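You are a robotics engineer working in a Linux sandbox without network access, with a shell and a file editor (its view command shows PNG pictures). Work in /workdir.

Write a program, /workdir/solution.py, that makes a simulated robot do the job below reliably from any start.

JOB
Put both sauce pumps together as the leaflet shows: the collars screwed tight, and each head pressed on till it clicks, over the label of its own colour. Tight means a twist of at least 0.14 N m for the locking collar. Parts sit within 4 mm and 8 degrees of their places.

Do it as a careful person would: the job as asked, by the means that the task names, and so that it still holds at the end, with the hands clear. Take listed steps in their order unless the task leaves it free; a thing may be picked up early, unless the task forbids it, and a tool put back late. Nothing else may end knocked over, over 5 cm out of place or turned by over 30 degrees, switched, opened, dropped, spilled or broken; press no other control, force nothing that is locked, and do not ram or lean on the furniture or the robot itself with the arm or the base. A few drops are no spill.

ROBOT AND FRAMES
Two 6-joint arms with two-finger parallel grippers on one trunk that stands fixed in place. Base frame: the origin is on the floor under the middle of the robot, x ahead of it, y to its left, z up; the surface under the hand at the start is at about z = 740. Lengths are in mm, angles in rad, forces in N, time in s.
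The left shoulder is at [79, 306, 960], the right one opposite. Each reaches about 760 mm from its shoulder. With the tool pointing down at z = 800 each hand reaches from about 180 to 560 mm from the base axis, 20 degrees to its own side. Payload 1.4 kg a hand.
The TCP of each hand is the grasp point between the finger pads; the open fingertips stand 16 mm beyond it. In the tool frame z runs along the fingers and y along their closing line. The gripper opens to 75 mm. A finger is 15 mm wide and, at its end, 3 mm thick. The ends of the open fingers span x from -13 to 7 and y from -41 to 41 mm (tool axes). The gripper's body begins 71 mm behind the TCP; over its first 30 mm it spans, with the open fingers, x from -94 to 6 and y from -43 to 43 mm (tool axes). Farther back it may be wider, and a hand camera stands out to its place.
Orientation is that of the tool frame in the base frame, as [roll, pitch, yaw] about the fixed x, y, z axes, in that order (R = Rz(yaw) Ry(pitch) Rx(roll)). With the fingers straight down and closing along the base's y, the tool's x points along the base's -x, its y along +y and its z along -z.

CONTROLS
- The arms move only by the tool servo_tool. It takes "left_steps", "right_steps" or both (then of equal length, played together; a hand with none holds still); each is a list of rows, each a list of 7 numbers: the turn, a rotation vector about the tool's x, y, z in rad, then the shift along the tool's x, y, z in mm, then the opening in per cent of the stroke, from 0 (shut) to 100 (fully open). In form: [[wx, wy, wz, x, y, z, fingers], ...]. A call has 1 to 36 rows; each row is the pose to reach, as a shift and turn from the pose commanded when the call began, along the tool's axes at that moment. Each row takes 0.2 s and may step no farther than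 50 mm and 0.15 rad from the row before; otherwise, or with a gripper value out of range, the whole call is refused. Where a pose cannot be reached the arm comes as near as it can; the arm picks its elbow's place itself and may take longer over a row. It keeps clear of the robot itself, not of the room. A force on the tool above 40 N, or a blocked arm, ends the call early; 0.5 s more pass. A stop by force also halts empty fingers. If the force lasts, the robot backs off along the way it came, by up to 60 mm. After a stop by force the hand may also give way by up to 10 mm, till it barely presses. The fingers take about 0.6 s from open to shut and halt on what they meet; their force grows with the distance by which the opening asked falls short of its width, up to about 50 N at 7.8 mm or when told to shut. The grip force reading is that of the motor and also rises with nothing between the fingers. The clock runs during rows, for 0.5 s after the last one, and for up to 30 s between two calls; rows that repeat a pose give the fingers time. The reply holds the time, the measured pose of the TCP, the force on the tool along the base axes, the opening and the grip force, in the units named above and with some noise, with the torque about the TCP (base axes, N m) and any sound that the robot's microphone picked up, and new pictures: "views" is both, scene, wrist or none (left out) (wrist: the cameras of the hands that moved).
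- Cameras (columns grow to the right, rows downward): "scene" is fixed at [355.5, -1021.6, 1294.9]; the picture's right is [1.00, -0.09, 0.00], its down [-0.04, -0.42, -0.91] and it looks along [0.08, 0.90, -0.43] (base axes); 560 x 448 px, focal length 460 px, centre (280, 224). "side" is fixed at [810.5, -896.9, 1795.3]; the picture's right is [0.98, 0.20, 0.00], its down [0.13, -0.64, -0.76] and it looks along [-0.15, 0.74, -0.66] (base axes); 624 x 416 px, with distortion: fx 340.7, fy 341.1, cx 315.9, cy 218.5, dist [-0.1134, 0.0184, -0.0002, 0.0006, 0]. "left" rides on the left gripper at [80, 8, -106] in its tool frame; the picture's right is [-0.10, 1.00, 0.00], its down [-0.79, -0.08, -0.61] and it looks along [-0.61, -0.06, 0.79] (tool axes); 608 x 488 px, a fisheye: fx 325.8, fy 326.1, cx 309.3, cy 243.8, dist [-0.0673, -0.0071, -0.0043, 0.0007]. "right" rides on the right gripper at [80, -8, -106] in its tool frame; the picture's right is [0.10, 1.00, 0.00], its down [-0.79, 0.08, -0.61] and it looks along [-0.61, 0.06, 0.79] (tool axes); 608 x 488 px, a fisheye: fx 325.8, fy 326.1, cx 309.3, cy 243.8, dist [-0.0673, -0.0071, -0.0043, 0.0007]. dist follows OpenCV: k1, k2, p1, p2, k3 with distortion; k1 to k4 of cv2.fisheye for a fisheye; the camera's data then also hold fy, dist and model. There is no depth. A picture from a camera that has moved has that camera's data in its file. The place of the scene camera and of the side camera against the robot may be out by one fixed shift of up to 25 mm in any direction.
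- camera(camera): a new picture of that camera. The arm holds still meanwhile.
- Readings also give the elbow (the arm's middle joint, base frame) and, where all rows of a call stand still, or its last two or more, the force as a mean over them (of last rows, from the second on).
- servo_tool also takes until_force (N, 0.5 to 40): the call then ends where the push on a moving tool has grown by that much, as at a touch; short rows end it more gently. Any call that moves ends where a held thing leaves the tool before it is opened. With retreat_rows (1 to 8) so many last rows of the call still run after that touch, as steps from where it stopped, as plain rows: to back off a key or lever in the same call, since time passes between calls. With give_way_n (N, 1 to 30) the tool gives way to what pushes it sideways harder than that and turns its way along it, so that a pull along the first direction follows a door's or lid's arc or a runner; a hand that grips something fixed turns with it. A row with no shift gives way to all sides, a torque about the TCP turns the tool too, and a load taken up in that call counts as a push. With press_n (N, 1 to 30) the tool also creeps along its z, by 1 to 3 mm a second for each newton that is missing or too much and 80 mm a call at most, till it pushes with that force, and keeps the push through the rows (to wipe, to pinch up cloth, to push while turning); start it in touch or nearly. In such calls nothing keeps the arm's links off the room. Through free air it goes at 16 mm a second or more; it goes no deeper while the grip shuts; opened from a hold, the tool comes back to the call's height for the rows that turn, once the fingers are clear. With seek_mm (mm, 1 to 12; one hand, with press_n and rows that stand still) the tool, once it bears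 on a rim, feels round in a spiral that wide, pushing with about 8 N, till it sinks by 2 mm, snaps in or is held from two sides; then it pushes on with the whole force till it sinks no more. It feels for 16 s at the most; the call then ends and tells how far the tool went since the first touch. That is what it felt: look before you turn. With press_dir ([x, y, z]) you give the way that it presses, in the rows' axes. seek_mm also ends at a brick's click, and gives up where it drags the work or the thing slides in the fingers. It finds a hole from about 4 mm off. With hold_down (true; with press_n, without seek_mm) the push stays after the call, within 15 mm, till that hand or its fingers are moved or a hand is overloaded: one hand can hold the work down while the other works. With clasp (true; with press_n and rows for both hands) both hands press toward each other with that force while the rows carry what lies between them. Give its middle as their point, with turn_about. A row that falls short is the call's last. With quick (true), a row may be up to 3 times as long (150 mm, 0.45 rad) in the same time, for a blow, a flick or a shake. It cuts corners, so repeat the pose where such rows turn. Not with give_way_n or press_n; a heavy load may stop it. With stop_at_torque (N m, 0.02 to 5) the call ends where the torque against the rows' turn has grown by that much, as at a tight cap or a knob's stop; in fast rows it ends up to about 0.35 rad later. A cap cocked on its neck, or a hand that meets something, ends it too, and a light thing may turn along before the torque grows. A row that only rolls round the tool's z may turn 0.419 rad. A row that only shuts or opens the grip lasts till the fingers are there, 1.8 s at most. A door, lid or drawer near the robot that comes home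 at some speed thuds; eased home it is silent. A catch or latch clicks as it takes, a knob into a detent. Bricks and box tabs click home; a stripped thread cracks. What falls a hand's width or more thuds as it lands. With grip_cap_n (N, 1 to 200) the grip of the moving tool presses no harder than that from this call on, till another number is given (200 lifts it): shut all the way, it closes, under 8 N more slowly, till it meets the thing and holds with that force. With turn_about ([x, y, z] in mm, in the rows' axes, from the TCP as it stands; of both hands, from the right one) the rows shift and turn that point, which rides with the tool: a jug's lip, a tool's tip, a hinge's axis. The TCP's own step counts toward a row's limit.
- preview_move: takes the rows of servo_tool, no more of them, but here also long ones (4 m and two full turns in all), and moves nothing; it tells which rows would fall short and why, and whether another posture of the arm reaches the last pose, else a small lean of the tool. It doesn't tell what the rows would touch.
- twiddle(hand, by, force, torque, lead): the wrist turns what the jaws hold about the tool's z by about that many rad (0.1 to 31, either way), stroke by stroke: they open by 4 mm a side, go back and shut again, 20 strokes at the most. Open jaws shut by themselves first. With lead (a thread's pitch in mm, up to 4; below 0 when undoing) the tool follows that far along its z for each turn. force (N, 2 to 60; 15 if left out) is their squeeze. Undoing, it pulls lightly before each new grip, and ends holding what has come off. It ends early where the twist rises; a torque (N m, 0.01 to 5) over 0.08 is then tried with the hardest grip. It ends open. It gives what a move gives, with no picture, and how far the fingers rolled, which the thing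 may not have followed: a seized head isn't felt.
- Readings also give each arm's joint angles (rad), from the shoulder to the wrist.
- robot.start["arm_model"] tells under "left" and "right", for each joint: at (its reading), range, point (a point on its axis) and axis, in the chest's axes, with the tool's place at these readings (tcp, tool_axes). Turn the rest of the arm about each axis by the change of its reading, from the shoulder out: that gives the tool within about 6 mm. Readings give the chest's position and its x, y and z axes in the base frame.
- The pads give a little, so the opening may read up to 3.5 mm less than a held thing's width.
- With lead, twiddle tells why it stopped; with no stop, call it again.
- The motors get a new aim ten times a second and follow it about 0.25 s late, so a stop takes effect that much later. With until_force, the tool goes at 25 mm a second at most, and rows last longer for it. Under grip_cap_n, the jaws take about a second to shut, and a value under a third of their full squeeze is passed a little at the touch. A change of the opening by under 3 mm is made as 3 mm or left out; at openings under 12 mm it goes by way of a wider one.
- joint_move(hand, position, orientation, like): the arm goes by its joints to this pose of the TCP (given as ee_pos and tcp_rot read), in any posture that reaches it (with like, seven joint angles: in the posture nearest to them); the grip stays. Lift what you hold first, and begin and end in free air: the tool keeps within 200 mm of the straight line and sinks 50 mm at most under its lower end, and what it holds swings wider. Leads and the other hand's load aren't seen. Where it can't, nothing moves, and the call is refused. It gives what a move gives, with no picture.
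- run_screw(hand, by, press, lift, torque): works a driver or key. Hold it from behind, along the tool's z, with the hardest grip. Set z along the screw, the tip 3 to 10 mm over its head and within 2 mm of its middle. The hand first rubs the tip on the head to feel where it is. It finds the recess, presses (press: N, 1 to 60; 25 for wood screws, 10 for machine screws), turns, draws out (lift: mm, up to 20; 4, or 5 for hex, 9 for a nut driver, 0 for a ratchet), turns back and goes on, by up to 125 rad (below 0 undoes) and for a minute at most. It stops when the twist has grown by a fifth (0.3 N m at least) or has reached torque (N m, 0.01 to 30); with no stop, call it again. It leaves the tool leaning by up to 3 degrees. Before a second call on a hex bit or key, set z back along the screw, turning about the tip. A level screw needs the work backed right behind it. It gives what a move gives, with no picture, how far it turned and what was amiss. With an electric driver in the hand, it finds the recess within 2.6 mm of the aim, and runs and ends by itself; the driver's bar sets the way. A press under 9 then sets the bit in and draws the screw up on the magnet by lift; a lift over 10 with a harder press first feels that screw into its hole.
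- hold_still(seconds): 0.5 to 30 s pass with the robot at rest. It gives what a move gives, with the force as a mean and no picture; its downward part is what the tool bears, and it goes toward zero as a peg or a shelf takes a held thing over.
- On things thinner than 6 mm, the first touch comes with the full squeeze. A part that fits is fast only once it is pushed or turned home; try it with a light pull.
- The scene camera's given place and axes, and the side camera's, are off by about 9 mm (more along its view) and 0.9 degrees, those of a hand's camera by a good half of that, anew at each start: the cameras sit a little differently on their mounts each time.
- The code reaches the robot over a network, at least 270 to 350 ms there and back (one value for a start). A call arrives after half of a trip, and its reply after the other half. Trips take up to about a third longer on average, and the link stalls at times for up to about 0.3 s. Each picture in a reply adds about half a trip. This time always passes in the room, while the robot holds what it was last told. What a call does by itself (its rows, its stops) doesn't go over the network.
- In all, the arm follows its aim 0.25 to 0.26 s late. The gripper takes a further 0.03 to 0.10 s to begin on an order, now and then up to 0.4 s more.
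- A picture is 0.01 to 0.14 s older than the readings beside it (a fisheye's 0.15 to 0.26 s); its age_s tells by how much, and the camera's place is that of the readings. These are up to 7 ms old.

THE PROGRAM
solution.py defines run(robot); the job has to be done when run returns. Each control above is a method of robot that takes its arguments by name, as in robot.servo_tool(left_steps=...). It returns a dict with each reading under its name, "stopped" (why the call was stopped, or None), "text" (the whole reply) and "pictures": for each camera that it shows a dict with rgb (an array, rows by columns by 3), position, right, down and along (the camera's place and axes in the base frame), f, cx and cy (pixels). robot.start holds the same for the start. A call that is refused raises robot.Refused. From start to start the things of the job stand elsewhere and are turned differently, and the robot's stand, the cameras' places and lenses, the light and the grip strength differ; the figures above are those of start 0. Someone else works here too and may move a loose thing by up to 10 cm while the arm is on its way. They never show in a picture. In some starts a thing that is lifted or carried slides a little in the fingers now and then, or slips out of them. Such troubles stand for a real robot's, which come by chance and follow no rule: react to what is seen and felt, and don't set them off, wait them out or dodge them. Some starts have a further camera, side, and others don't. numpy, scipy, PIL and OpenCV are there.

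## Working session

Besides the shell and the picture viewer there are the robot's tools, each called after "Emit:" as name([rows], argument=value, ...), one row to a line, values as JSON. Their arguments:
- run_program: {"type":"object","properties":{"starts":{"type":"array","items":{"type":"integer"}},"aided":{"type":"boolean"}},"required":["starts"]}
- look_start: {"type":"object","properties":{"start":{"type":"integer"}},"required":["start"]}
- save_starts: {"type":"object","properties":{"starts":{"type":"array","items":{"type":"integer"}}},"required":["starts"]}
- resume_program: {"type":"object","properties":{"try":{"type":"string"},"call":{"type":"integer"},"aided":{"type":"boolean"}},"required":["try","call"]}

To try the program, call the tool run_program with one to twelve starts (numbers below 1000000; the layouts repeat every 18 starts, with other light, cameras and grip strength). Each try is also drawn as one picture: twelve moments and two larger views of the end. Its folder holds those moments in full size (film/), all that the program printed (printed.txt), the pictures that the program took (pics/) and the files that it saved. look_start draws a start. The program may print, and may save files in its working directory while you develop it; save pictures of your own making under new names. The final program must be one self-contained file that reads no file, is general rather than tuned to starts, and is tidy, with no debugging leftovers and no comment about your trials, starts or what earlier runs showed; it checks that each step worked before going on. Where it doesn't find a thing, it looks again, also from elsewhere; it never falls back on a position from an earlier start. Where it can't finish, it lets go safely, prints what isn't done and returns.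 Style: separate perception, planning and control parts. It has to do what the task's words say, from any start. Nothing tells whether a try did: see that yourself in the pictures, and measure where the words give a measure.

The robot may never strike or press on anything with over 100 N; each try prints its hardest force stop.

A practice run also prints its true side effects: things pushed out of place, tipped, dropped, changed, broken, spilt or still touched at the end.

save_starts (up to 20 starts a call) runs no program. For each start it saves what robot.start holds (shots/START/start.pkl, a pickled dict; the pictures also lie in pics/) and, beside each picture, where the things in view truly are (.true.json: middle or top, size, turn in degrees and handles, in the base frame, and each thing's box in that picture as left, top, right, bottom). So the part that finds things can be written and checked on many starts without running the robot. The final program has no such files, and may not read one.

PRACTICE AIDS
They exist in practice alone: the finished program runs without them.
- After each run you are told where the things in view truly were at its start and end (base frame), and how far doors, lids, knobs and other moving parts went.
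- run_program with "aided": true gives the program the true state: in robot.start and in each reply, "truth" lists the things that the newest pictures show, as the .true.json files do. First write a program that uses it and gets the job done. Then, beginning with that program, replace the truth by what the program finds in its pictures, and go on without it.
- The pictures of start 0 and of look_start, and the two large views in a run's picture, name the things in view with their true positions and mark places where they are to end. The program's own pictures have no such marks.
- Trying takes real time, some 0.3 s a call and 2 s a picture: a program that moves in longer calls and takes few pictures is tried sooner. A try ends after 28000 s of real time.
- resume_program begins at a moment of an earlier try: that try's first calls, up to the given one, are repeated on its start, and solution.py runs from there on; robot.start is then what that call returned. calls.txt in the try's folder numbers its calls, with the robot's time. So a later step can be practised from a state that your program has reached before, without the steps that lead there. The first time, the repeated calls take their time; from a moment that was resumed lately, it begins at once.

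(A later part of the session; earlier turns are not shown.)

```bash
cd /workdir && ls -la . src dev runs v 2>/dev/null | head -150 && wc -l src/*.py dev/*.py
```

```text
.:
total 40
drwxr-xr-x  9 agent agent 4096 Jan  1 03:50 .
drwxr-xr-x 22 root  root  4096 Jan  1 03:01 ..
drwxr-xr-x  2 agent agent 4096 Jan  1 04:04 dev
drwxr-xr-x  2 agent agent 4096 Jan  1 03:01 pics
drwxr-xr-x 16 agent agent 4096 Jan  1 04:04 runs
drwxr-xr-x 20 agent agent 4096 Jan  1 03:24 shots
-rw-r--r--  1 agent agent 3533 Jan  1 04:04 solution.py
drwxr-xr-x  2 agent agent 4096 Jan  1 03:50 src
drwxr-xr-x  3 agent agent 4096 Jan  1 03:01 start0
drwxr-xr-x  2 agent agent 4096 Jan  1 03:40 v

dev:
total 259656
drwxr-xr-x 2 agent agent      4096 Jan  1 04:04 .
drwxr-xr-x 9 agent agent      4096 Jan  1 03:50 ..
-rw-r--r-- 1 agent agent     58363 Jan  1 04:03 ba.pkl
-rw-r--r-- 1 agent agent     96385 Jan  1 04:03 baH.pkl
-rw-r--r-- 1 agent agent      1322 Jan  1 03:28 base.py
-rw-r--r-- 1 agent agent      1409 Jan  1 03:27 cam.py
-rw-r--r-- 1 agent agent      2743 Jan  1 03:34 kin.py
-rw-r--r-- 1 agent agent      4804 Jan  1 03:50 lib.py
-rw-r--r-- 1 agent agent      3654 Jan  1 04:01 models.py
-rw-r--r-- 1 agent agent      1220 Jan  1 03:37 plot.py
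-rw-r--r-- 1 agent agent       952 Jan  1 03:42 rect.py
-rw-r--r-- 1 agent agent       848 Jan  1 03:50 t1.py
-rw-r--r-- 1 agent agent      1557 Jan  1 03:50 t2.py
-rw-r--r-- 1 agent agent      3740 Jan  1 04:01 t3.py
-rw-r--r-- 1 agent agent       773 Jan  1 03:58 t4.py
-rw-r--r-- 1 agent agent      1659 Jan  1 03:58 t5.py
-rw-r--r-- 1 agent agent      3951 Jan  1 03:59 t6.py
-rw-r--r-- 1 agent agent      1020 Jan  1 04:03 t7.py
-rw-r--r-- 1 agent agent      1114 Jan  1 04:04 t8.py
-rw-r--r-- 1 agent agent 134608476 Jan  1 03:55 views0.pkl
-rw-r--r-- 1 agent agent 131043093 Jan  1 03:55 views1.pkl

runs:
total 64
drwxr-xr-x 16 agent agent 4096 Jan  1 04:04 .
drwxr-xr-x  9 agent agent 4096 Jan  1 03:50 ..
drwxr-xr-x  4 agent agent 4096 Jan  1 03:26 002_start0
drwxr-xr-x  4 agent agent 4096 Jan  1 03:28 003_start0
drwxr-xr-x  4 agent agent 4096 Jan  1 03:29 004_start0
drwxr-xr-x  3 agent agent 4096 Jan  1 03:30 005_start8
drwxr-xr-x  4 agent agent 4096 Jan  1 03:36 006_start0
drwxr-xr-x  4 agent agent 4096 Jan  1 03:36 006_start5
drwxr-xr-x  4 agent agent 4096 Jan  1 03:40 007_start0
drwxr-xr-x  4 agent agent 4096 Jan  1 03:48 008_start0
drwxr-xr-x  4 agent agent 4096 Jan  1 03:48 008_start15
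drwxr-xr-x  4 agent agent 4096 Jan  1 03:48 008_start4
drwxr-xr-x  4 agent agent 4096 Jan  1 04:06 009_start1
drwxr-xr-x  4 agent agent 4096 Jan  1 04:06 009_start10
drwxr-xr-x  4 agent agent 4096 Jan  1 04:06 009_start3
drwxr-xr-x  4 agent agent 4096 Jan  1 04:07 009_start7

src:
total 28
drwxr-xr-x 2 agent agent 4096 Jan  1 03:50 .
drwxr-xr-x 9 agent agent 4096 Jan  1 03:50 ..
-rw-r--r-- 1 agent agent 3910 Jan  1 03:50 a_geometry.py
-rw-r--r-- 1 agent agent 5283 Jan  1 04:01 b_shapes.py
-rw-r--r-- 1 agent agent 5911 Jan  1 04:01 c_view.py

v:
total 3188
drwxr-xr-x 2 agent agent   4096 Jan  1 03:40 .
drwxr-xr-x 9 agent agent   4096 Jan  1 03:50 ..
-rw-r--r-- 1 agent agent 271883 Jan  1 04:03 a.jpg
-rw-r--r-- 1 agent agent 647623 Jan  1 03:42 a.png
-rw-r--r-- 1 agent agent 233666 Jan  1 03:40 b.jpg
-rw-r--r-- 1 agent agent 321192 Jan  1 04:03 b.png
-rw-r--r-- 1 agent agent 892897 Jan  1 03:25 sc0.jpg
-rw-r--r-- 1 agent agent 874620 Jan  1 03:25 sc1.jpg
  119 src/a_geometry.py
   99 src/b_shapes.py
  118 src/c_view.py
   29 dev/base.py
   32 dev/cam.py
   53 dev/kin.py
   91 dev/lib.py
   48 dev/models.py
   21 dev/plot.py
   21 dev/rect.py
   17 dev/t1.py
   32 dev/t2.py
   62 dev/t3.py
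    9 dev/t4.py
   28 dev/t5.py
   57 dev/t6.py
   17 dev/t7.py
   14 dev/t8.py
  867 total
```

```bash
cd /workdir && cat src/a_geometry.py src/b_shapes.py src/c_view.py
```

```text
import cv2
import numpy as np
from scipy import ndimage
from scipy.linalg import block_diag
from scipy.spatial import ConvexHull

# ======================================================================
# Geometry (mm, rad; poses are 4 x 4 matrices)
# ======================================================================

EX, EY, EZ = np.eye(3)
FINGERS_DOWN = np.diag([-1.0, 1.0, -1.0])


def unit(v):
    v = np.asarray(v, float)
    return v / (np.linalg.norm(v, axis=-1, keepdims=True) + 1e-12)


def wrap(angle, period=2 * np.pi):
    return (angle + period / 2) % period - period / 2


def rotation(vector):
    return cv2.Rodrigues(np.asarray(vector, float))[0]


def rotation_vector(matrix):
    axis = np.array([matrix[2, 1] - matrix[1, 2], matrix[0, 2] - matrix[2, 0], matrix[1, 0] - matrix[0, 1]]) / 2
    sine, cosine = np.linalg.norm(axis), (np.trace(matrix) - 1) / 2
    if cosine < -0.99:
        return cv2.Rodrigues(np.ascontiguousarray(matrix))[0].ravel()
    return axis * (np.arctan2(sine, cosine) / sine if sine > 1e-9 else 1.0)


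def pose(position=(0, 0, 0), turn=None):
    result = np.eye(4)
    result[:3, 3] = position
    if turn is not None:
        result[:3, :3] = turn
    return result


def upright(x, y, z, yaw=0.0):
    return pose((x, y, z), rotation(EZ * yaw))


def inverse(p):
    return pose(-p[:3, :3].T @ p[:3, 3], p[:3, :3].T)


def apply(p, points):
    return np.asarray(points, float) @ p[:3, :3].T + p[:3, 3]


def nudged(p, twist):
    """The pose shifted by twist[:3] and turned about its own origin by twist[3:]."""
    return pose(p[:3, 3] + twist[:3], rotation(twist[3:]) @ p[:3, :3])


def difference(p, reference):
    """The twist that nudges reference to p."""
    return np.r_[p[:3, 3] - reference[:3, 3], rotation_vector(p[:3, :3] @ reference[:3, :3].T)]


def shifted(p, shift):
    return pose(p[:3, 3] + shift, p[:3, :3])


def yaw_of(p):
    return np.arctan2(p[1, 0] - p[0, 1], p[0, 0] + p[1, 1])


def tilt_of(p):
    return np.arccos(np.clip(p[2, 2], -1, 1))


def cross_matrix(v):
    return np.array([[0, -v[2], v[1]], [v[2], 0, -v[0]], [-v[1], v[0], 0]])


class Solid:
    """A convex body, as the half-spaces round some points."""

    def __init__(self, points):
        self.points = np.asarray(points, float)
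        self.planes = np.unique(ConvexHull(self.points).equations.round(5), axis=0)
        self.middle = (self.points.min(0) + self.points.max(0)) / 2
        self.radius = np.linalg.norm(self.points - self.middle, axis=1).max()

    def distance(self, points):
        """A lower bound of the distance to each point, negative inside."""
        return (points @ self.planes[:, :3].T + self.planes[:, 3]).max(-1)

    def hides(self, eye, points, margin):
        """Whether the body, grown by margin, stands between the eye and each point."""
        sight = points - eye
        to_middle = self.middle - eye
        along = np.clip(sight @ to_middle / (sight * sight).sum(1), 0, 1)
        near = np.linalg.norm(along[:, None] * sight - to_middle, axis=1) < self.radius + abs(margin)
        hidden = np.zeros(len(points), bool)
        if near.any():
            start = self.planes[:, :3] @ eye + self.planes[:, 3] - margin
            rate = sight[near] @ self.planes[:, :3].T + 1e-9
            crossing = -start / rate
            enter = np.where(rate < 0, crossing, 0).max(1)
            leave = np.where(rate > 0, crossing, 1).min(1)
            hidden[near] = enter < np.minimum(leave, 1)
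        return hidden


def block(low, high):
    return Solid([(x, y, z) for x in (low[0], high[0]) for y in (low[1], high[1]) for z in (low[2], high[2])])


def drum(radius, bottom, top, frame=np.eye(4), top_radius=None):
    angles = np.arange(16) * np.pi / 8
    rings = ((radius, bottom), (top_radius or radius, top))
    return Solid(apply(frame, [(r * np.cos(a), r * np.sin(a), z) for r, z in rings for a in angles]))


# ======================================================================
# Perception: what the things look like
# ======================================================================

ANY, DARK, LIGHT, RED, YELLOW, CREAM, SEAM, WIRE = range(8)


def rounded_rectangle(half_x, half_y, radius=0.0, middle=(0, 0)):
    """Corner points, anticlockwise."""
    corners = []
    for k, (sx, sy) in enumerate(((1, 1), (-1, 1), (-1, -1), (1, -1))):
        for a in (k + np.linspace(0, 1, 4 if radius > 6 else 2 if radius else 1)) * np.pi / 2:
            corners.append((sx * (half_x - radius) + radius * np.cos(a), sy * (half_y - radius) + radius * np.sin(a)))
    return np.array(corners) + middle


class Shape:
    """The edges that a thing shows and the solids with which it hides others; origin at its foot.

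    An edge point is a row of: place, tangent, the normals of the two faces that meet there,
    the way out of the thing, the contrast to expect (cue), and the length that it stands for.
    """

    def __init__(self, spacing=2.5):
        self.spacing = spacing
        self.rows = []
        self.cones = []
        self.solids = []

    def edge(self, start, end, face, other_face, cue, out=None):
        start, end = np.asarray(start, float), np.asarray(end, float)
        length = np.linalg.norm(end - start)
        count = max(1, round(length / self.spacing))
        out = unit(np.add(face, other_face)) if out is None else out
        for k in range(count):
            place = start + (end - start) * (k + 0.5) / count
            self.rows.append(np.r_[place, (end - start) / length, face, other_face, out, cue, length / count])

    def rim(self, outline, z, cue, face=EZ, hole=False, painted=False):
        """A level edge round an outline."""
        for a, b in zip(outline, np.roll(outline, -1, 0)):
            side = unit([b[1] - a[1], a[0] - b[0], 0]) * (-1 if hole else 1)
            self.edge((*a, z), (*b, z), face, 0 * side if painted else side, cue, side if painted else None)

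    def prism(self, outline, bottom, top, cue, foot=True):
        self.rim(outline, top, cue)
        if foot:
            self.rim(outline, bottom, cue, -EZ)
        sides = [unit([b[1] - a[1], a[0] - b[0], 0]) for a, b in zip(outline, np.roll(outline, -1, 0))]
        for k, corner in enumerate(outline):
            self.edge((*corner, bottom), (*corner, top), sides[k - 1], sides[k], cue)
        self.solids.append(Solid([(*c, z) for c in outline for z in (bottom, top)]))

    def ring(self, radius, z, cue, face=(0, 1), other_face=(1, 0), frame=np.eye(4)):
        """A circular edge; the faces' normals are given as (outward, upward)."""
        count = max(16, round(2 * np.pi * radius / self.spacing * 1.3))
        for a in np.arange(count) * 2 * np.pi / count:
            radial = frame[:3, :3] @ (np.cos(a), np.sin(a), 0)
            first, second = (f[0] * radial + f[1] * frame[:3, 2] for f in (face, other_face))
            self.rows.append(np.r_[frame[:3, 3] + radius * radial + z * frame[:3, 2], np.cross(frame[:3, 2], radial),
                                   first, second, unit(first + second), cue, 2 * np.pi * radius / count])

    def turned(self, radius, bottom, top, cue, top_radius=None, frame=np.eye(4), ends=(True, True)):
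        """A cylinder or cone."""
        top_radius = top_radius or radius
        wall = unit([top - bottom, radius - top_radius])
        self.cones.append((frame, radius, top_radius, bottom, top, wall, cue))
        self.solids.append(drum(radius, bottom, top, frame, top_radius))
        if ends[0]:
            self.ring(radius, bottom, cue, (0, -1), wall, frame)
        if ends[1]:
            self.ring(top_radius, top, cue, (0, 1), wall, frame)

    def seen_from(self, eye):
        """Place, tangent, way out, cue and length of the edge points that face the eye."""
        if isinstance(self.rows, list):
            self.rows = np.array(self.rows).reshape(-1, 17)
        sight = unit(eye - self.rows[:, :3])
        first, second = (sight * self.rows[:, 6:9]).sum(1), (sight * self.rows[:, 9:12]).sum(1)
        rows = self.rows[:, [0, 1, 2, 3, 4, 5, 12, 13, 14, 15, 16]]
        crease = (first > 0) & (second > 0)
        rows[crease & (rows[:, 9] < SEAM), 9] = ANY
        rows[crease, 10] *= 0.5
        parts = [rows[(np.maximum(first, second) > 0.03) & ~(crease & (np.minimum(first, second) < 0.2))]]
        for frame, radius, top_radius, bottom, top, wall, cue in self.cones:
            x, y, z = apply(inverse(frame), eye)
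            cosine = (radius - wall[1] / wall[0] * (z - bottom)) / (np.hypot(x, y) + 1e-9)
            if abs(cosine) > 0.95:
                continue
            count = max(1, round((top - bottom) / self.spacing))
            for a in np.arctan2(y, x) + np.arccos(cosine) * np.array([1, -1]):
                radial = np.array([np.cos(a), np.sin(a), 0])
                start, end = apply(frame, [radius * radial + bottom * EZ, top_radius * radial + top * EZ])
                places = start + np.outer((np.arange(count) + 0.5) / count, end - start)
                rest = np.r_[unit(end - start), frame[:3, :3] @ radial, cue, (top - bottom) / count]
                parts.append(np.c_[places, np.tile(rest, (count, 1))])
        return np.vstack(parts)


# ======================================================================
# Perception: pictures and the edges in them
# ======================================================================

BRIGHTNESS = np.full(3, 1 / 3)
# By cue: the mix of log colours that rises on the way out of the thing, and the slope of a clear edge.
CUE_MIX = np.array([BRIGHTNESS, BRIGHTNESS, -BRIGHTNESS, (-1, 0.6, 0.4), (-0.5, -0.5, 1), (-0.5, -0.5, 1),
                    BRIGHTNESS, BRIGHTNESS])
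CUE_SLOPE = np.array([0.04, 0.05, 0.04, 0.06, 0.06, 0.025, 0.04, 0.08])
UNSIGNED = (ANY, SEAM, WIRE)
PROFILE_STEP = 0.5


class View:
    """A picture of a hand camera, with the readings that go with it."""

    def __init__(self, picture, side, joints, openings):
        self.side, self.joints, self.openings = side, joints, openings
        self.rgb = np.asarray(picture["rgb"])
        self.focal = np.array([picture["f"], picture.get("fy", picture["f"])])
        self.centre = np.array([picture["cx"], picture["cy"]])
        self.distortion = np.asarray(picture["dist"], float)
        self.log = np.log(self.rgb.astype(np.float32) + 25)
        self.camera = pose(picture["position"], np.array([picture[k] for k in ("right", "down", "along")]).T)
        self.maps = {}

    def _stretch(self, angle):
        square = angle * angle
        k = self.distortion
        return 1 + square * (k[0] + square * (k[1] + square * (k[2] + square * k[3])))

    def project(self, points):
        local = (np.asarray(points, float) - self.camera[:3, 3]) @ self.camera[:3, :3]
        off = np.hypot(local[..., 0], local[..., 1]) + 1e-9
        angle = np.minimum(np.arctan2(off, local[..., 2]), 1.4)
        return self.centre + self.focal * local[..., :2] * (angle * self._stretch(angle) / off)[..., None]

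    def rays(self, pixels):
        flat = (np.asarray(pixels, float) - self.centre) / self.focal
        off = np.linalg.norm(flat, axis=-1) + 1e-9
        angle = off
        for _ in range(8):
            angle = np.minimum(off / self._stretch(angle), 1.4)
        local = np.concatenate([flat * (np.sin(angle) / off)[..., None], np.cos(angle)[..., None]], -1)
        return local @ self.camera[:3, :3].T

    def on_level(self, pixels, z):
        """Where the pixels' rays meet the level plane at z."""
        rays = self.rays(pixels)
        return self.camera[:3, 3] + rays * ((z - self.camera[2, 3]) / np.minimum(rays[..., 2:], -0.02))

    def in_frame(self, pixels, border=4):
        size = np.array(self.rgb.shape[1::-1])
        inside = ((pixels > border) & (pixels < size - 1 - border)).all(-1)
        return inside & (np.linalg.norm((pixels - self.centre) / self.focal, axis=-1) < 0.93)

    def pixel_rates(self, points):
        """How each point's pixel moves with the point: n x 2 x 3."""
        return np.stack([self.project(points + d / 2) - self.project(points - d / 2) for d in np.eye(3)], -1)

    def sample(self, image, pixels):
        grid = pixels.astype(np.float32)
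        return cv2.remap(image, grid[..., 0], grid[..., 1], cv2.INTER_LINEAR, borderMode=cv2.BORDER_REPLICATE)

    def edge_profiles(self, pixels, normals, cues, reach):
        """The edge strength (1: clear) along each normal, from -reach to reach pixels."""
        pad = 6
        count = int(np.ceil(reach / PROFILE_STEP))
        steps = np.arange(-count - pad, count + pad + 1) * PROFILE_STEP
        line = pixels[:, None] + normals[:, None] * steps[:, None]
        along = (normals[:, ::-1] * (1, -1))[:, None]
        colours = sum(self.sample(self.log, line + along * k) for k in (-1.2, 0, 1.2)) / 3
        slope = ndimage.gaussian_filter1d(colours, 1.4, axis=1, order=1) / PROFILE_STEP
        bend = ndimage.gaussian_filter1d(colours, 2.0, axis=1, order=2, truncate=6) / PROFILE_STEP ** 2
        signed = np.maximum(np.einsum("nkc,nc->nk", slope, CUE_MIX[cues]), 0)
        unsigned = np.sqrt((slope ** 2 + 2.5 * (cues >= SEAM)[:, None, None] * bend ** 2).mean(-1))
        strength = np.where(np.isin(cues, UNSIGNED)[:, None], unsigned, signed) / CUE_SLOPE[cues][:, None]
        return steps[pad:-pad], strength[:, pad:-pad]

    def edge_map(self, cue, spread):
        """Edge strength (0 to 1) for sixteen ways of the normal, spread by some pixels."""
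        if (cue, spread) not in self.maps:
            level = cv2.GaussianBlur(self.log @ CUE_MIX[cue].astype(np.float32), (0, 0), 0.8)
            self.maps[cue, spread] = oriented_edges(level, cue, spread)
        return self.maps[cue, spread]


def oriented_edges(level, cue, spread):
    dx, dy = (cv2.Sobel(level, cv2.CV_32F, *order) / 8 for order in ((1, 0), (0, 1)))
    size = np.hypot(dx, dy) + 1e-6
    strength = size ** 2 / (size ** 2 + np.float32(0.6 * CUE_SLOPE[cue]) ** 2)
    disc = cv2.getStructuringElement(cv2.MORPH_ELLIPSE, (2 * spread + 1, 2 * spread + 1))
    maps = []
    for k in range(8 if cue in UNSIGNED else 16):
        agreement = (dx * float(np.cos(k * np.pi / 8)) + dy * float(np.sin(k * np.pi / 8))) / size
        agreement = np.abs(agreement) if cue in UNSIGNED else agreement
        oriented = strength * np.maximum(5 * agreement - 4, 0)
        maps.append(cv2.GaussianBlur(cv2.dilate(oriented, disc), (0, 0), 0.5 + spread / 2))
    return np.array(maps * (16 // len(maps)))


def finger_solid():
    """One finger in tool axes, with its pad at y = 0."""
    sections = ((16, -9, 3), (0, -19, 8), (-60, -72, 33), (-72, -72, 35))
    return Solid([(x, y, z) for z, back, thick in sections for x in (back, 7) for y in (0, thick)])


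FINGER = finger_solid()
PALM = (block((-96, -76, -96), (9, 76, -58)), drum(32, -215, -96, pose((-44, 0, 0))))


def hand_solids(tool, opening):
    """The gripper's solids, each with its pose."""
    mirror = np.diag([1.0, -1.0, 1.0, 1.0])
    pad = pose((0, opening / 2, 0))
    return [(FINGER, tool @ pad), (FINGER, tool @ mirror @ pad)] + [(solid, tool) for solid in PALM]
```

```bash
cd /workdir && cat dev/lib.py dev/models.py dev/kin.py
```

```text
import sys,pickle,json,glob,time
sys.path.insert(0,'/workdir/dev')
for f in ('a_geometry','b_shapes','c_view'): exec(open(f'/workdir/src/{f}.py').read())
exec(open('/workdir/dev/models.py').read())
from plot import plot,grid
from kin import Kin
np.set_printoptions(precision=2,suppress=True,linewidth=170)
NM={'sauce pump stand':'stand','sauce jar':'jar','jar lid':'lid','pump barrel':'barrel','pump spring':'spring','pump piston':'piston','locking collar':'collar','yellow pump head':'yellow','red pump head':'red','left sauce pump tray':'trayL','right sauce pump tray':'trayR'}
def truth_poses(things):
    out=[]
    for t in things:
        if t['name'] not in NM: continue
        p=upright(*t['centre'][:2],t['foot_top_z'][0],np.radians(t['yaw']))
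        if NM[t['name']] in('red','yellow'): p=p@pose((0,22,0))
        out.append((NM[t['name']],p))
    return out
def start_truth(s):
    seen={}
    for f in sorted(glob.glob(f'/workdir/shots/{s%18}/pics/*.true.json')):
        for t in json.load(open(f))['things']: seen[(t['name'],tuple(t['centre']))]=t
    out=truth_poses(seen.values())
    sy=[p for n,p in out if n=='stand'][0][1,3]
    for nm,sg in (('trayL',1),('trayR',-1)):
        if nm not in [n for n,p in out]:
            pi=[p for n,p in out if n=='piston' and (p[1,3]-sy)*sg>0][0]
            out.append((nm,pi@pose((-12*sg,-5,-4))))
    return out
def samples(v,bodies,M,tool,opening):
    eye=v.camera[:3,3]; rows=[];own=[]
    for i,(n,p) in enumerate(bodies):
        r=M[n].seen_from(apply(inverse(p),eye))
        r=np.c_[apply(p,r[:,:3]),r[:,3:6]@p[:3,:3].T,r[:,6:9]@p[:3,:3].T,r[:,9:]]
        rows.append(r);own+=[i]*len(r)
    r=np.vstack(rows);own=np.array(own)
    ok=v.in_frame(v.project(r[:,:3]));r=r[ok];own=own[ok]
    hid=np.zeros(len(r),bool)
    for i,(n,p) in enumerate(bodies):
        for s in M[n].solids:
            ip=inverse(p); hid|=s.hides(apply(ip,eye),apply(ip,r[:,:3]),-0.4)
    for s,p in hand_solids(tool,opening):
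        ip=np.linalg.inv(p); hid|=s.hides(apply(ip,eye),apply(ip,r[:,:3]),3)
    r=r[~hid];own=own[~hid]
    uv=v.project(r[:,:3]);J=v.pixel_rates(r[:,:3])
    t=np.einsum('nij,nj->ni',J,r[:,3:6]);n=unit(t[:,::-1]*(1,-1));n*=np.sign((np.einsum('nij,nj->ni',J,r[:,6:9])*n).sum(1)+1e-9)[:,None]
    w=np.minimum(1,np.linalg.norm(t,axis=1)*r[:,10]/5)
    return dict(P=r[:,:3],uv=uv,J=J,n=n,cue=r[:,9].astype(int),w=w,own=own)
def draw(v,S,sc=2,box=None,off=None,gamma=0.7):
    im=(255*(v.rgb[:,:,::-1]/255.)**gamma).astype(np.uint8)
    box=box or (0,0,608,488)
    im=cv2.resize(im[box[1]:box[3],box[0]:box[2]],None,fx=sc,fy=sc,interpolation=cv2.INTER_CUBIC)
    for u in S['uv']:
        cv2.circle(im,tuple((((u-box[:2]+.5)*sc-.5)*8).astype(int)),8 if sc>2 else 5,(0,255,0),-1,cv2.LINE_AA,3)
    return im
def camJ(v,S):
    d=S['P']-v.camera[:3,3]
    return -np.concatenate([S['J'],np.cross(d[:,None],S['J'])],-1)
def coarse(v,S,J,cov,rng,levels=(8,4,2,1),N=1500):
    k=rng.permutation(len(S['uv']))[:350]
    uv=S['uv'][k];J=J[k];cue=S['cue'][k];w=S['w'][k]*np.where(cue==ANY,1,2);b=np.round(np.arctan2(S['n'][k,1],S['n'][k,0])/np.pi*8).astype(int)%16
    L=np.linalg.cholesky(cov);J=J@L;n=J.shape[-1]
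    X=rng.normal(size=(N*3,n))
    for sp in levels:
      for it in range(2):
        U=np.rint(uv+np.einsum('nij,mj->mni',J,X)).astype(int);U[...,0]=U[...,0].clip(0,607);U[...,1]=U[...,1].clip(0,487)
        sc=np.zeros(len(X))
        for c in np.unique(cue):
            m=cue==c; sc+=v.edge_map(c,sp)[b[m],U[:,m,1],U[:,m,0]]@w[m]
        sc=sc/w.sum()-0.002*(X**2).sum(1)
        top=X[np.argsort(-sc)[:30]]
        H=np.einsum('nij,nik->jk',J,J)/len(J)*n/(sp*0.9)**2+np.eye(n)*4
        X=top[rng.integers(0,30,N)]+rng.normal(size=(N,n))@np.linalg.cholesky(np.linalg.inv(H)).T; X[:30]=top
    return L@top[0],sc.max()
def match(v,S,reach):
    st,pr=v.edge_profiles(S['uv'],S['n'],S['cue'],reach+1)
    pk=(pr[:,1:-1]>=pr[:,:-2])&(pr[:,1:-1]>pr[:,2:])
    sc=pk*np.sqrt(pr[:,1:-1])*np.exp(-0.5*(st[1:-1]/(reach*0.6))**2)
    k=sc.argmax(1)+1;i=np.arange(len(k));a,b,c=pr[i,k-1],pr[i,k],pr[i,k+1]
    off=st[k]+PROFILE_STEP*np.clip(0.5*(a-c)/(a-2*b+c-1e-9),-1,1)
    return off,(sc.max(1)>0)*b*b/(b*b+0.5)
def fine(v,bodies,M,tool_rel,opening,reaches=(4,3,2,2,1.5),prior=(20,20,20,.1,.1,.1)):
    for r in reaches:
        S=samples(v,bodies,M,v.camera@tool_rel,opening); off,w=match(v,S,r)
        A=np.einsum('ni,nij->nj',S['n'],camJ(v,S));x=np.zeros(6)
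        for it in range(4):
            ww=w*S['w']/(1+((off-A@x)/(r*0.3))**2)
            H=A.T@(A*ww[:,None]);x=np.linalg.solve(H+np.diag(1/np.square(prior)),A.T@(ww*off))
        v.camera=nudged(v.camera,x)
    S['off']=off-A@x;S['ww']=ww;S['H']=H
    return S,ww.sum()/S['w'].sum()
def ortho(p):
    u,s,vt=np.linalg.svd(p[:3,:3]);return pose(p[:3,3],u@vt)
DIM=dict(tray_z0=1,bay_x=52.3,bay_hx=30.4,bay_hy=44.5,lab_hx=42.5,lab_y=-55.3,lab_hy=7.0,lab_x=52.3,
 flab_z=27,flab_hz=16,flab_hx=42.5,
 tray_hx=132.5,tray_hy=162.5,tray_r=16,tray_z=8,cup_r=13,cup_z=18,bcup_r=17,
 jar_hx=29,jar_hy=43,jar_r=3,jar_wall=2.2,jar_z=105,
 lid_hx=29,lid_hy=43,lid_z0=10,lid_z1=15,lid_z2=21,lid_hole=14,rib_y=21.5,rib_hy=2.2,rib_hx=18,plug_hx=26,plug_hy=40,
 bar_r=13,fl_z0=82,fl_z1=88,fl_h=18,neck_r=13.5,bore_r=10.5,bar_z=110,
 pis_r=9.5,pis_z0=22,rod_r=6.2,rod_z=76,stub_r=4.6,pis_z=88,
 col_r=18.5,col_z=16,col_hole=7,
 head_r=15,head_z0=24,head_z=28,head_r1=11,sp_z=18,sp_r=4,sp_len=50,sp_tip=57,sp_tipz=9,spr_r=8,spr_z0=1,spr_z1=59)
def models(d):
    M={}
    s=Shape(5); s.prism(rounded_rectangle(105,65),0,50,SEAM,foot=False)
    for sg,cue in ((-1,YELLOW),(1,RED)):
        s.rim(rounded_rectangle(d['bay_hx'],d['bay_hy'],0,(sg*d['bay_x'],0)),50,SEAM,hole=True)
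        s.spacing=2.5
        s.rim(rounded_rectangle(d['lab_hx'],d['lab_hy'],0,(sg*d['lab_x'],d['lab_y'])),50.2,cue,painted=True)
        o=rounded_rectangle(d['flab_hx'],d['flab_hz'],0,(sg*d['lab_x'],d['flab_z']))
        for a,b in zip(o,np.roll(o,-1,0)):
            s.edge((a[0],-65.2,a[1]),(b[0],-65.2,b[1]),-EY,0*EY,cue,unit([b[1]-a[1],0,a[0]-b[0]]))
        s.spacing=5
    M['stand']=s
    for sg,nm in ((1,'trayL'),(-1,'trayR')):
        s=Shape(6); s.prism(rounded_rectangle(d['tray_hx'],d['tray_hy'],d['tray_r']),d['tray_z0'],d['tray_z'],DARK); s.solids=[block((-130,-160,0),(130,160,4))]
        s.spacing=2.5
        for x,y,r in ((12,5,d['cup_r']),(85,60,d['cup_r']),(12,100,d['bcup_r'])):
            s.turned(r,4,d['cup_z'],ANY,frame=pose((sg*x,y,0)),ends=(True,True))
        M[nm]=s
    s=Shape(4); s.prism(rounded_rectangle(d['jar_hx'],d['jar_hy'],d['jar_r']),0,d['jar_z'],ANY)
    s.rim(rounded_rectangle(d['jar_hx']-d['jar_wall'],d['jar_hy']-d['jar_wall']),d['jar_z'],LIGHT,hole=True); M['jar']=s
    s=Shape(3); s.prism(rounded_rectangle(d['lid_hx'],d['lid_hy']),d['lid_z0'],d['lid_z1'],DARK)
    s.prism(rounded_rectangle(d['plug_hx'],d['plug_hy']),0,d['lid_z0'],DARK)
    s.ring(d['lid_hole'],d['lid_z1'],ANY,(0,1),(-1,0))
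    for sg in (1,-1): s.prism(rounded_rectangle(d['rib_hx'],d['rib_hy'],0,(0,sg*d['rib_y'])),d['lid_z1'],d['lid_z2'],ANY,foot=True)
    M['lid']=s
    s=Shape(2.5); s.turned(d['bar_r'],0,d['fl_z0'],ANY,ends=(True,False)); s.prism(rounded_rectangle(d['fl_h'],d['fl_h']),d['fl_z0'],d['fl_z1'],ANY)
    s.turned(d['neck_r'],d['fl_z1'],d['bar_z'],ANY,ends=(False,True)); s.ring(d['bore_r'],d['bar_z'],ANY,(0,1),(-1,0)); M['barrel']=s
    s=Shape(2); s.turned(d['pis_r'],0,d['pis_z0'],CREAM); s.turned(d['rod_r'],d['pis_z0'],d['rod_z'],CREAM,ends=(False,True)); s.turned(d['stub_r'],d['rod_z'],d['pis_z'],CREAM,ends=(False,True)); M['piston']=s
    s=Shape(2); s.turned(d['col_r'],0,d['col_z'],DARK); s.ring(d['col_hole'],d['col_z'],ANY,(0,1),(-1,0)); M['collar']=s
    for nm,cue in (('red',RED),('yellow',YELLOW)):
        s=Shape(2); s.turned(d['head_r'],0,d['head_z0'],cue,ends=(True,False)); s.ring(d['head_r'],d['head_z0'],cue,unit([1,1]),(1,0)); s.turned(d['head_r'],d['head_z0'],d['head_z'],cue,d['head_r1'],ends=(False,True))
        s.turned(d['sp_r'],15,d['sp_len'],cue,frame=pose((0,0,d['sp_z']),rotation(EX*np.pi/2)),ends=(False,False))
        a=np.array([0,-d['sp_len'],d['sp_z']]);b=np.array([0,-d['sp_tip'],d['sp_tipz']]);u=unit(b-a)
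        s.turned(d['sp_r'],2,np.linalg.norm(b-a),cue,frame=pose(a,np.array([EX,np.cross(u,EX),u]).T),ends=(False,True))
        M[nm]=s
    s=Shape(2)
    for z in (d['spr_z0'],d['spr_z1']): s.ring(d['spr_r'],z,WIRE,(0,1),(0,-1))
    M['spring']=s
    return M
import numpy as np
from scipy.spatial.transform import Rotation as Rot
def rv(v): return Rot.from_rotvec(v).as_matrix()
IDX=[0,1,3,4,5,6]
class Kin:
    def __init__(s,m,chest=(0,0,960)):
        s.at=np.array(m['at'])[IDX]; s.pt=np.array(m['point'])[IDX]+chest; s.ax=np.array(m['axis'])[IDX]
        s.ax/=np.linalg.norm(s.ax,axis=1)[:,None]
        s.rng=np.array(m['range'])[IDX]; s.tcp=np.array(m['tcp'])+chest; s.R=np.array(m['tool_axes']).T
    def fk(s,q,full=False):
        R=np.eye(3);t=np.zeros(3);P=[];A=[]
        for i in range(6):
            P.append(R@s.pt[i]+t);A.append(R@s.ax[i])
            Ri=rv(s.ax[i]*(q[i]-s.at[i]))
            t=t+R@(s.pt[i]-Ri@s.pt[i]);R=R@Ri
        if full: return R@s.tcp+t,R@s.R,np.array(P),np.array(A)
        return R@s.tcp+t,R@s.R
    def ik(s,p,R,q0,it=30):
        q=np.array(q0,float)
        for _ in range(it):
            pp,RR,P,A=s.fk(q,True)
            e=np.r_[p-pp,200*Rot.from_matrix(R@RR.T).as_rotvec()]
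            if np.abs(e).max()<1e-3: break
            J=np.r_[np.cross(A,pp-P).T,200*A.T]
            dq=np.linalg.solve(J.T@J+np.eye(6)*4,J.T@e)
            q+=dq*min(1,0.3/np.abs(dq).max())
        return q,np.abs(e).max()
def rpy(r): return Rot.from_euler('xyz',r).as_matrix()
def Rz(a): return rv([0,0,a])
def Ry(a): return rv([0,a,0])
def Rx(a): return rv([a,0,0])
DOWN=np.diag([-1.,1,-1])
class JArm:
    def __init__(s,robot,side):
        s.r=robot;s.side=side;s.k=Kin(robot.start['arm_model'][side]);s.qc=s.k.at.copy();s.grip=100;s.last=robot.start;s.log=[]
    def q(s):
        r=s.last
        return s.k.ik(np.array(r[s.side+'_ee_pos']),rpy(r[s.side+'_tcp_rot']),np.array(r[s.side+'_joint angles'])[IDX])[0]
    def path(s,qs,**kw):
        p0,R0=s.k.fk(s.qc);rows=[]
        for q in qs:
            p,R=s.k.fk(q); rows.append([float(x) for x in np.r_[Rot.from_matrix(R0.T@R).as_rotvec(),R0.T@(p-p0),s.grip]])
        s.last=s.r.servo_tool(**{s.side+'_steps':rows},**kw); s.qc=np.array(qs[-1])
        s.log.append(dict(qc=s.qc.copy(),qm=s.q(),qr=np.array(s.last[s.side+'_joint angles'])[IDX],f=s.last[s.side+'_ft_force'],m=s.last[s.side+'_moment'],t=s.last['time'],st=s.last['stopped'],truth=s.last.get('truth')))
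        return s.last
    def go(s,q,hold=1,step=30,**kw):
        p0,R0=s.k.fk(s.qc);p,R=s.k.fk(q)
        n=int(max(1,np.ceil(np.linalg.norm(p-p0)/step),np.ceil(np.abs(q-s.qc).max()/0.08),np.ceil(Rot.from_matrix(R0.T@R).magnitude()/0.1)))
        return s.path([s.qc+(q-s.qc)*k/n for k in range(1,n+1)]+[q]*hold,**kw)
    def to(s,p,R,**kw):
        q,e=s.k.ik(np.array(p,float),R,s.qc)
        if e>0.1 or (q<s.k.rng[:,0]+.02).any() or (q>s.k.rng[:,1]-.02).any(): print('unreachable',p,q.round(2),e); return None
        return s.go(q,**kw)
```

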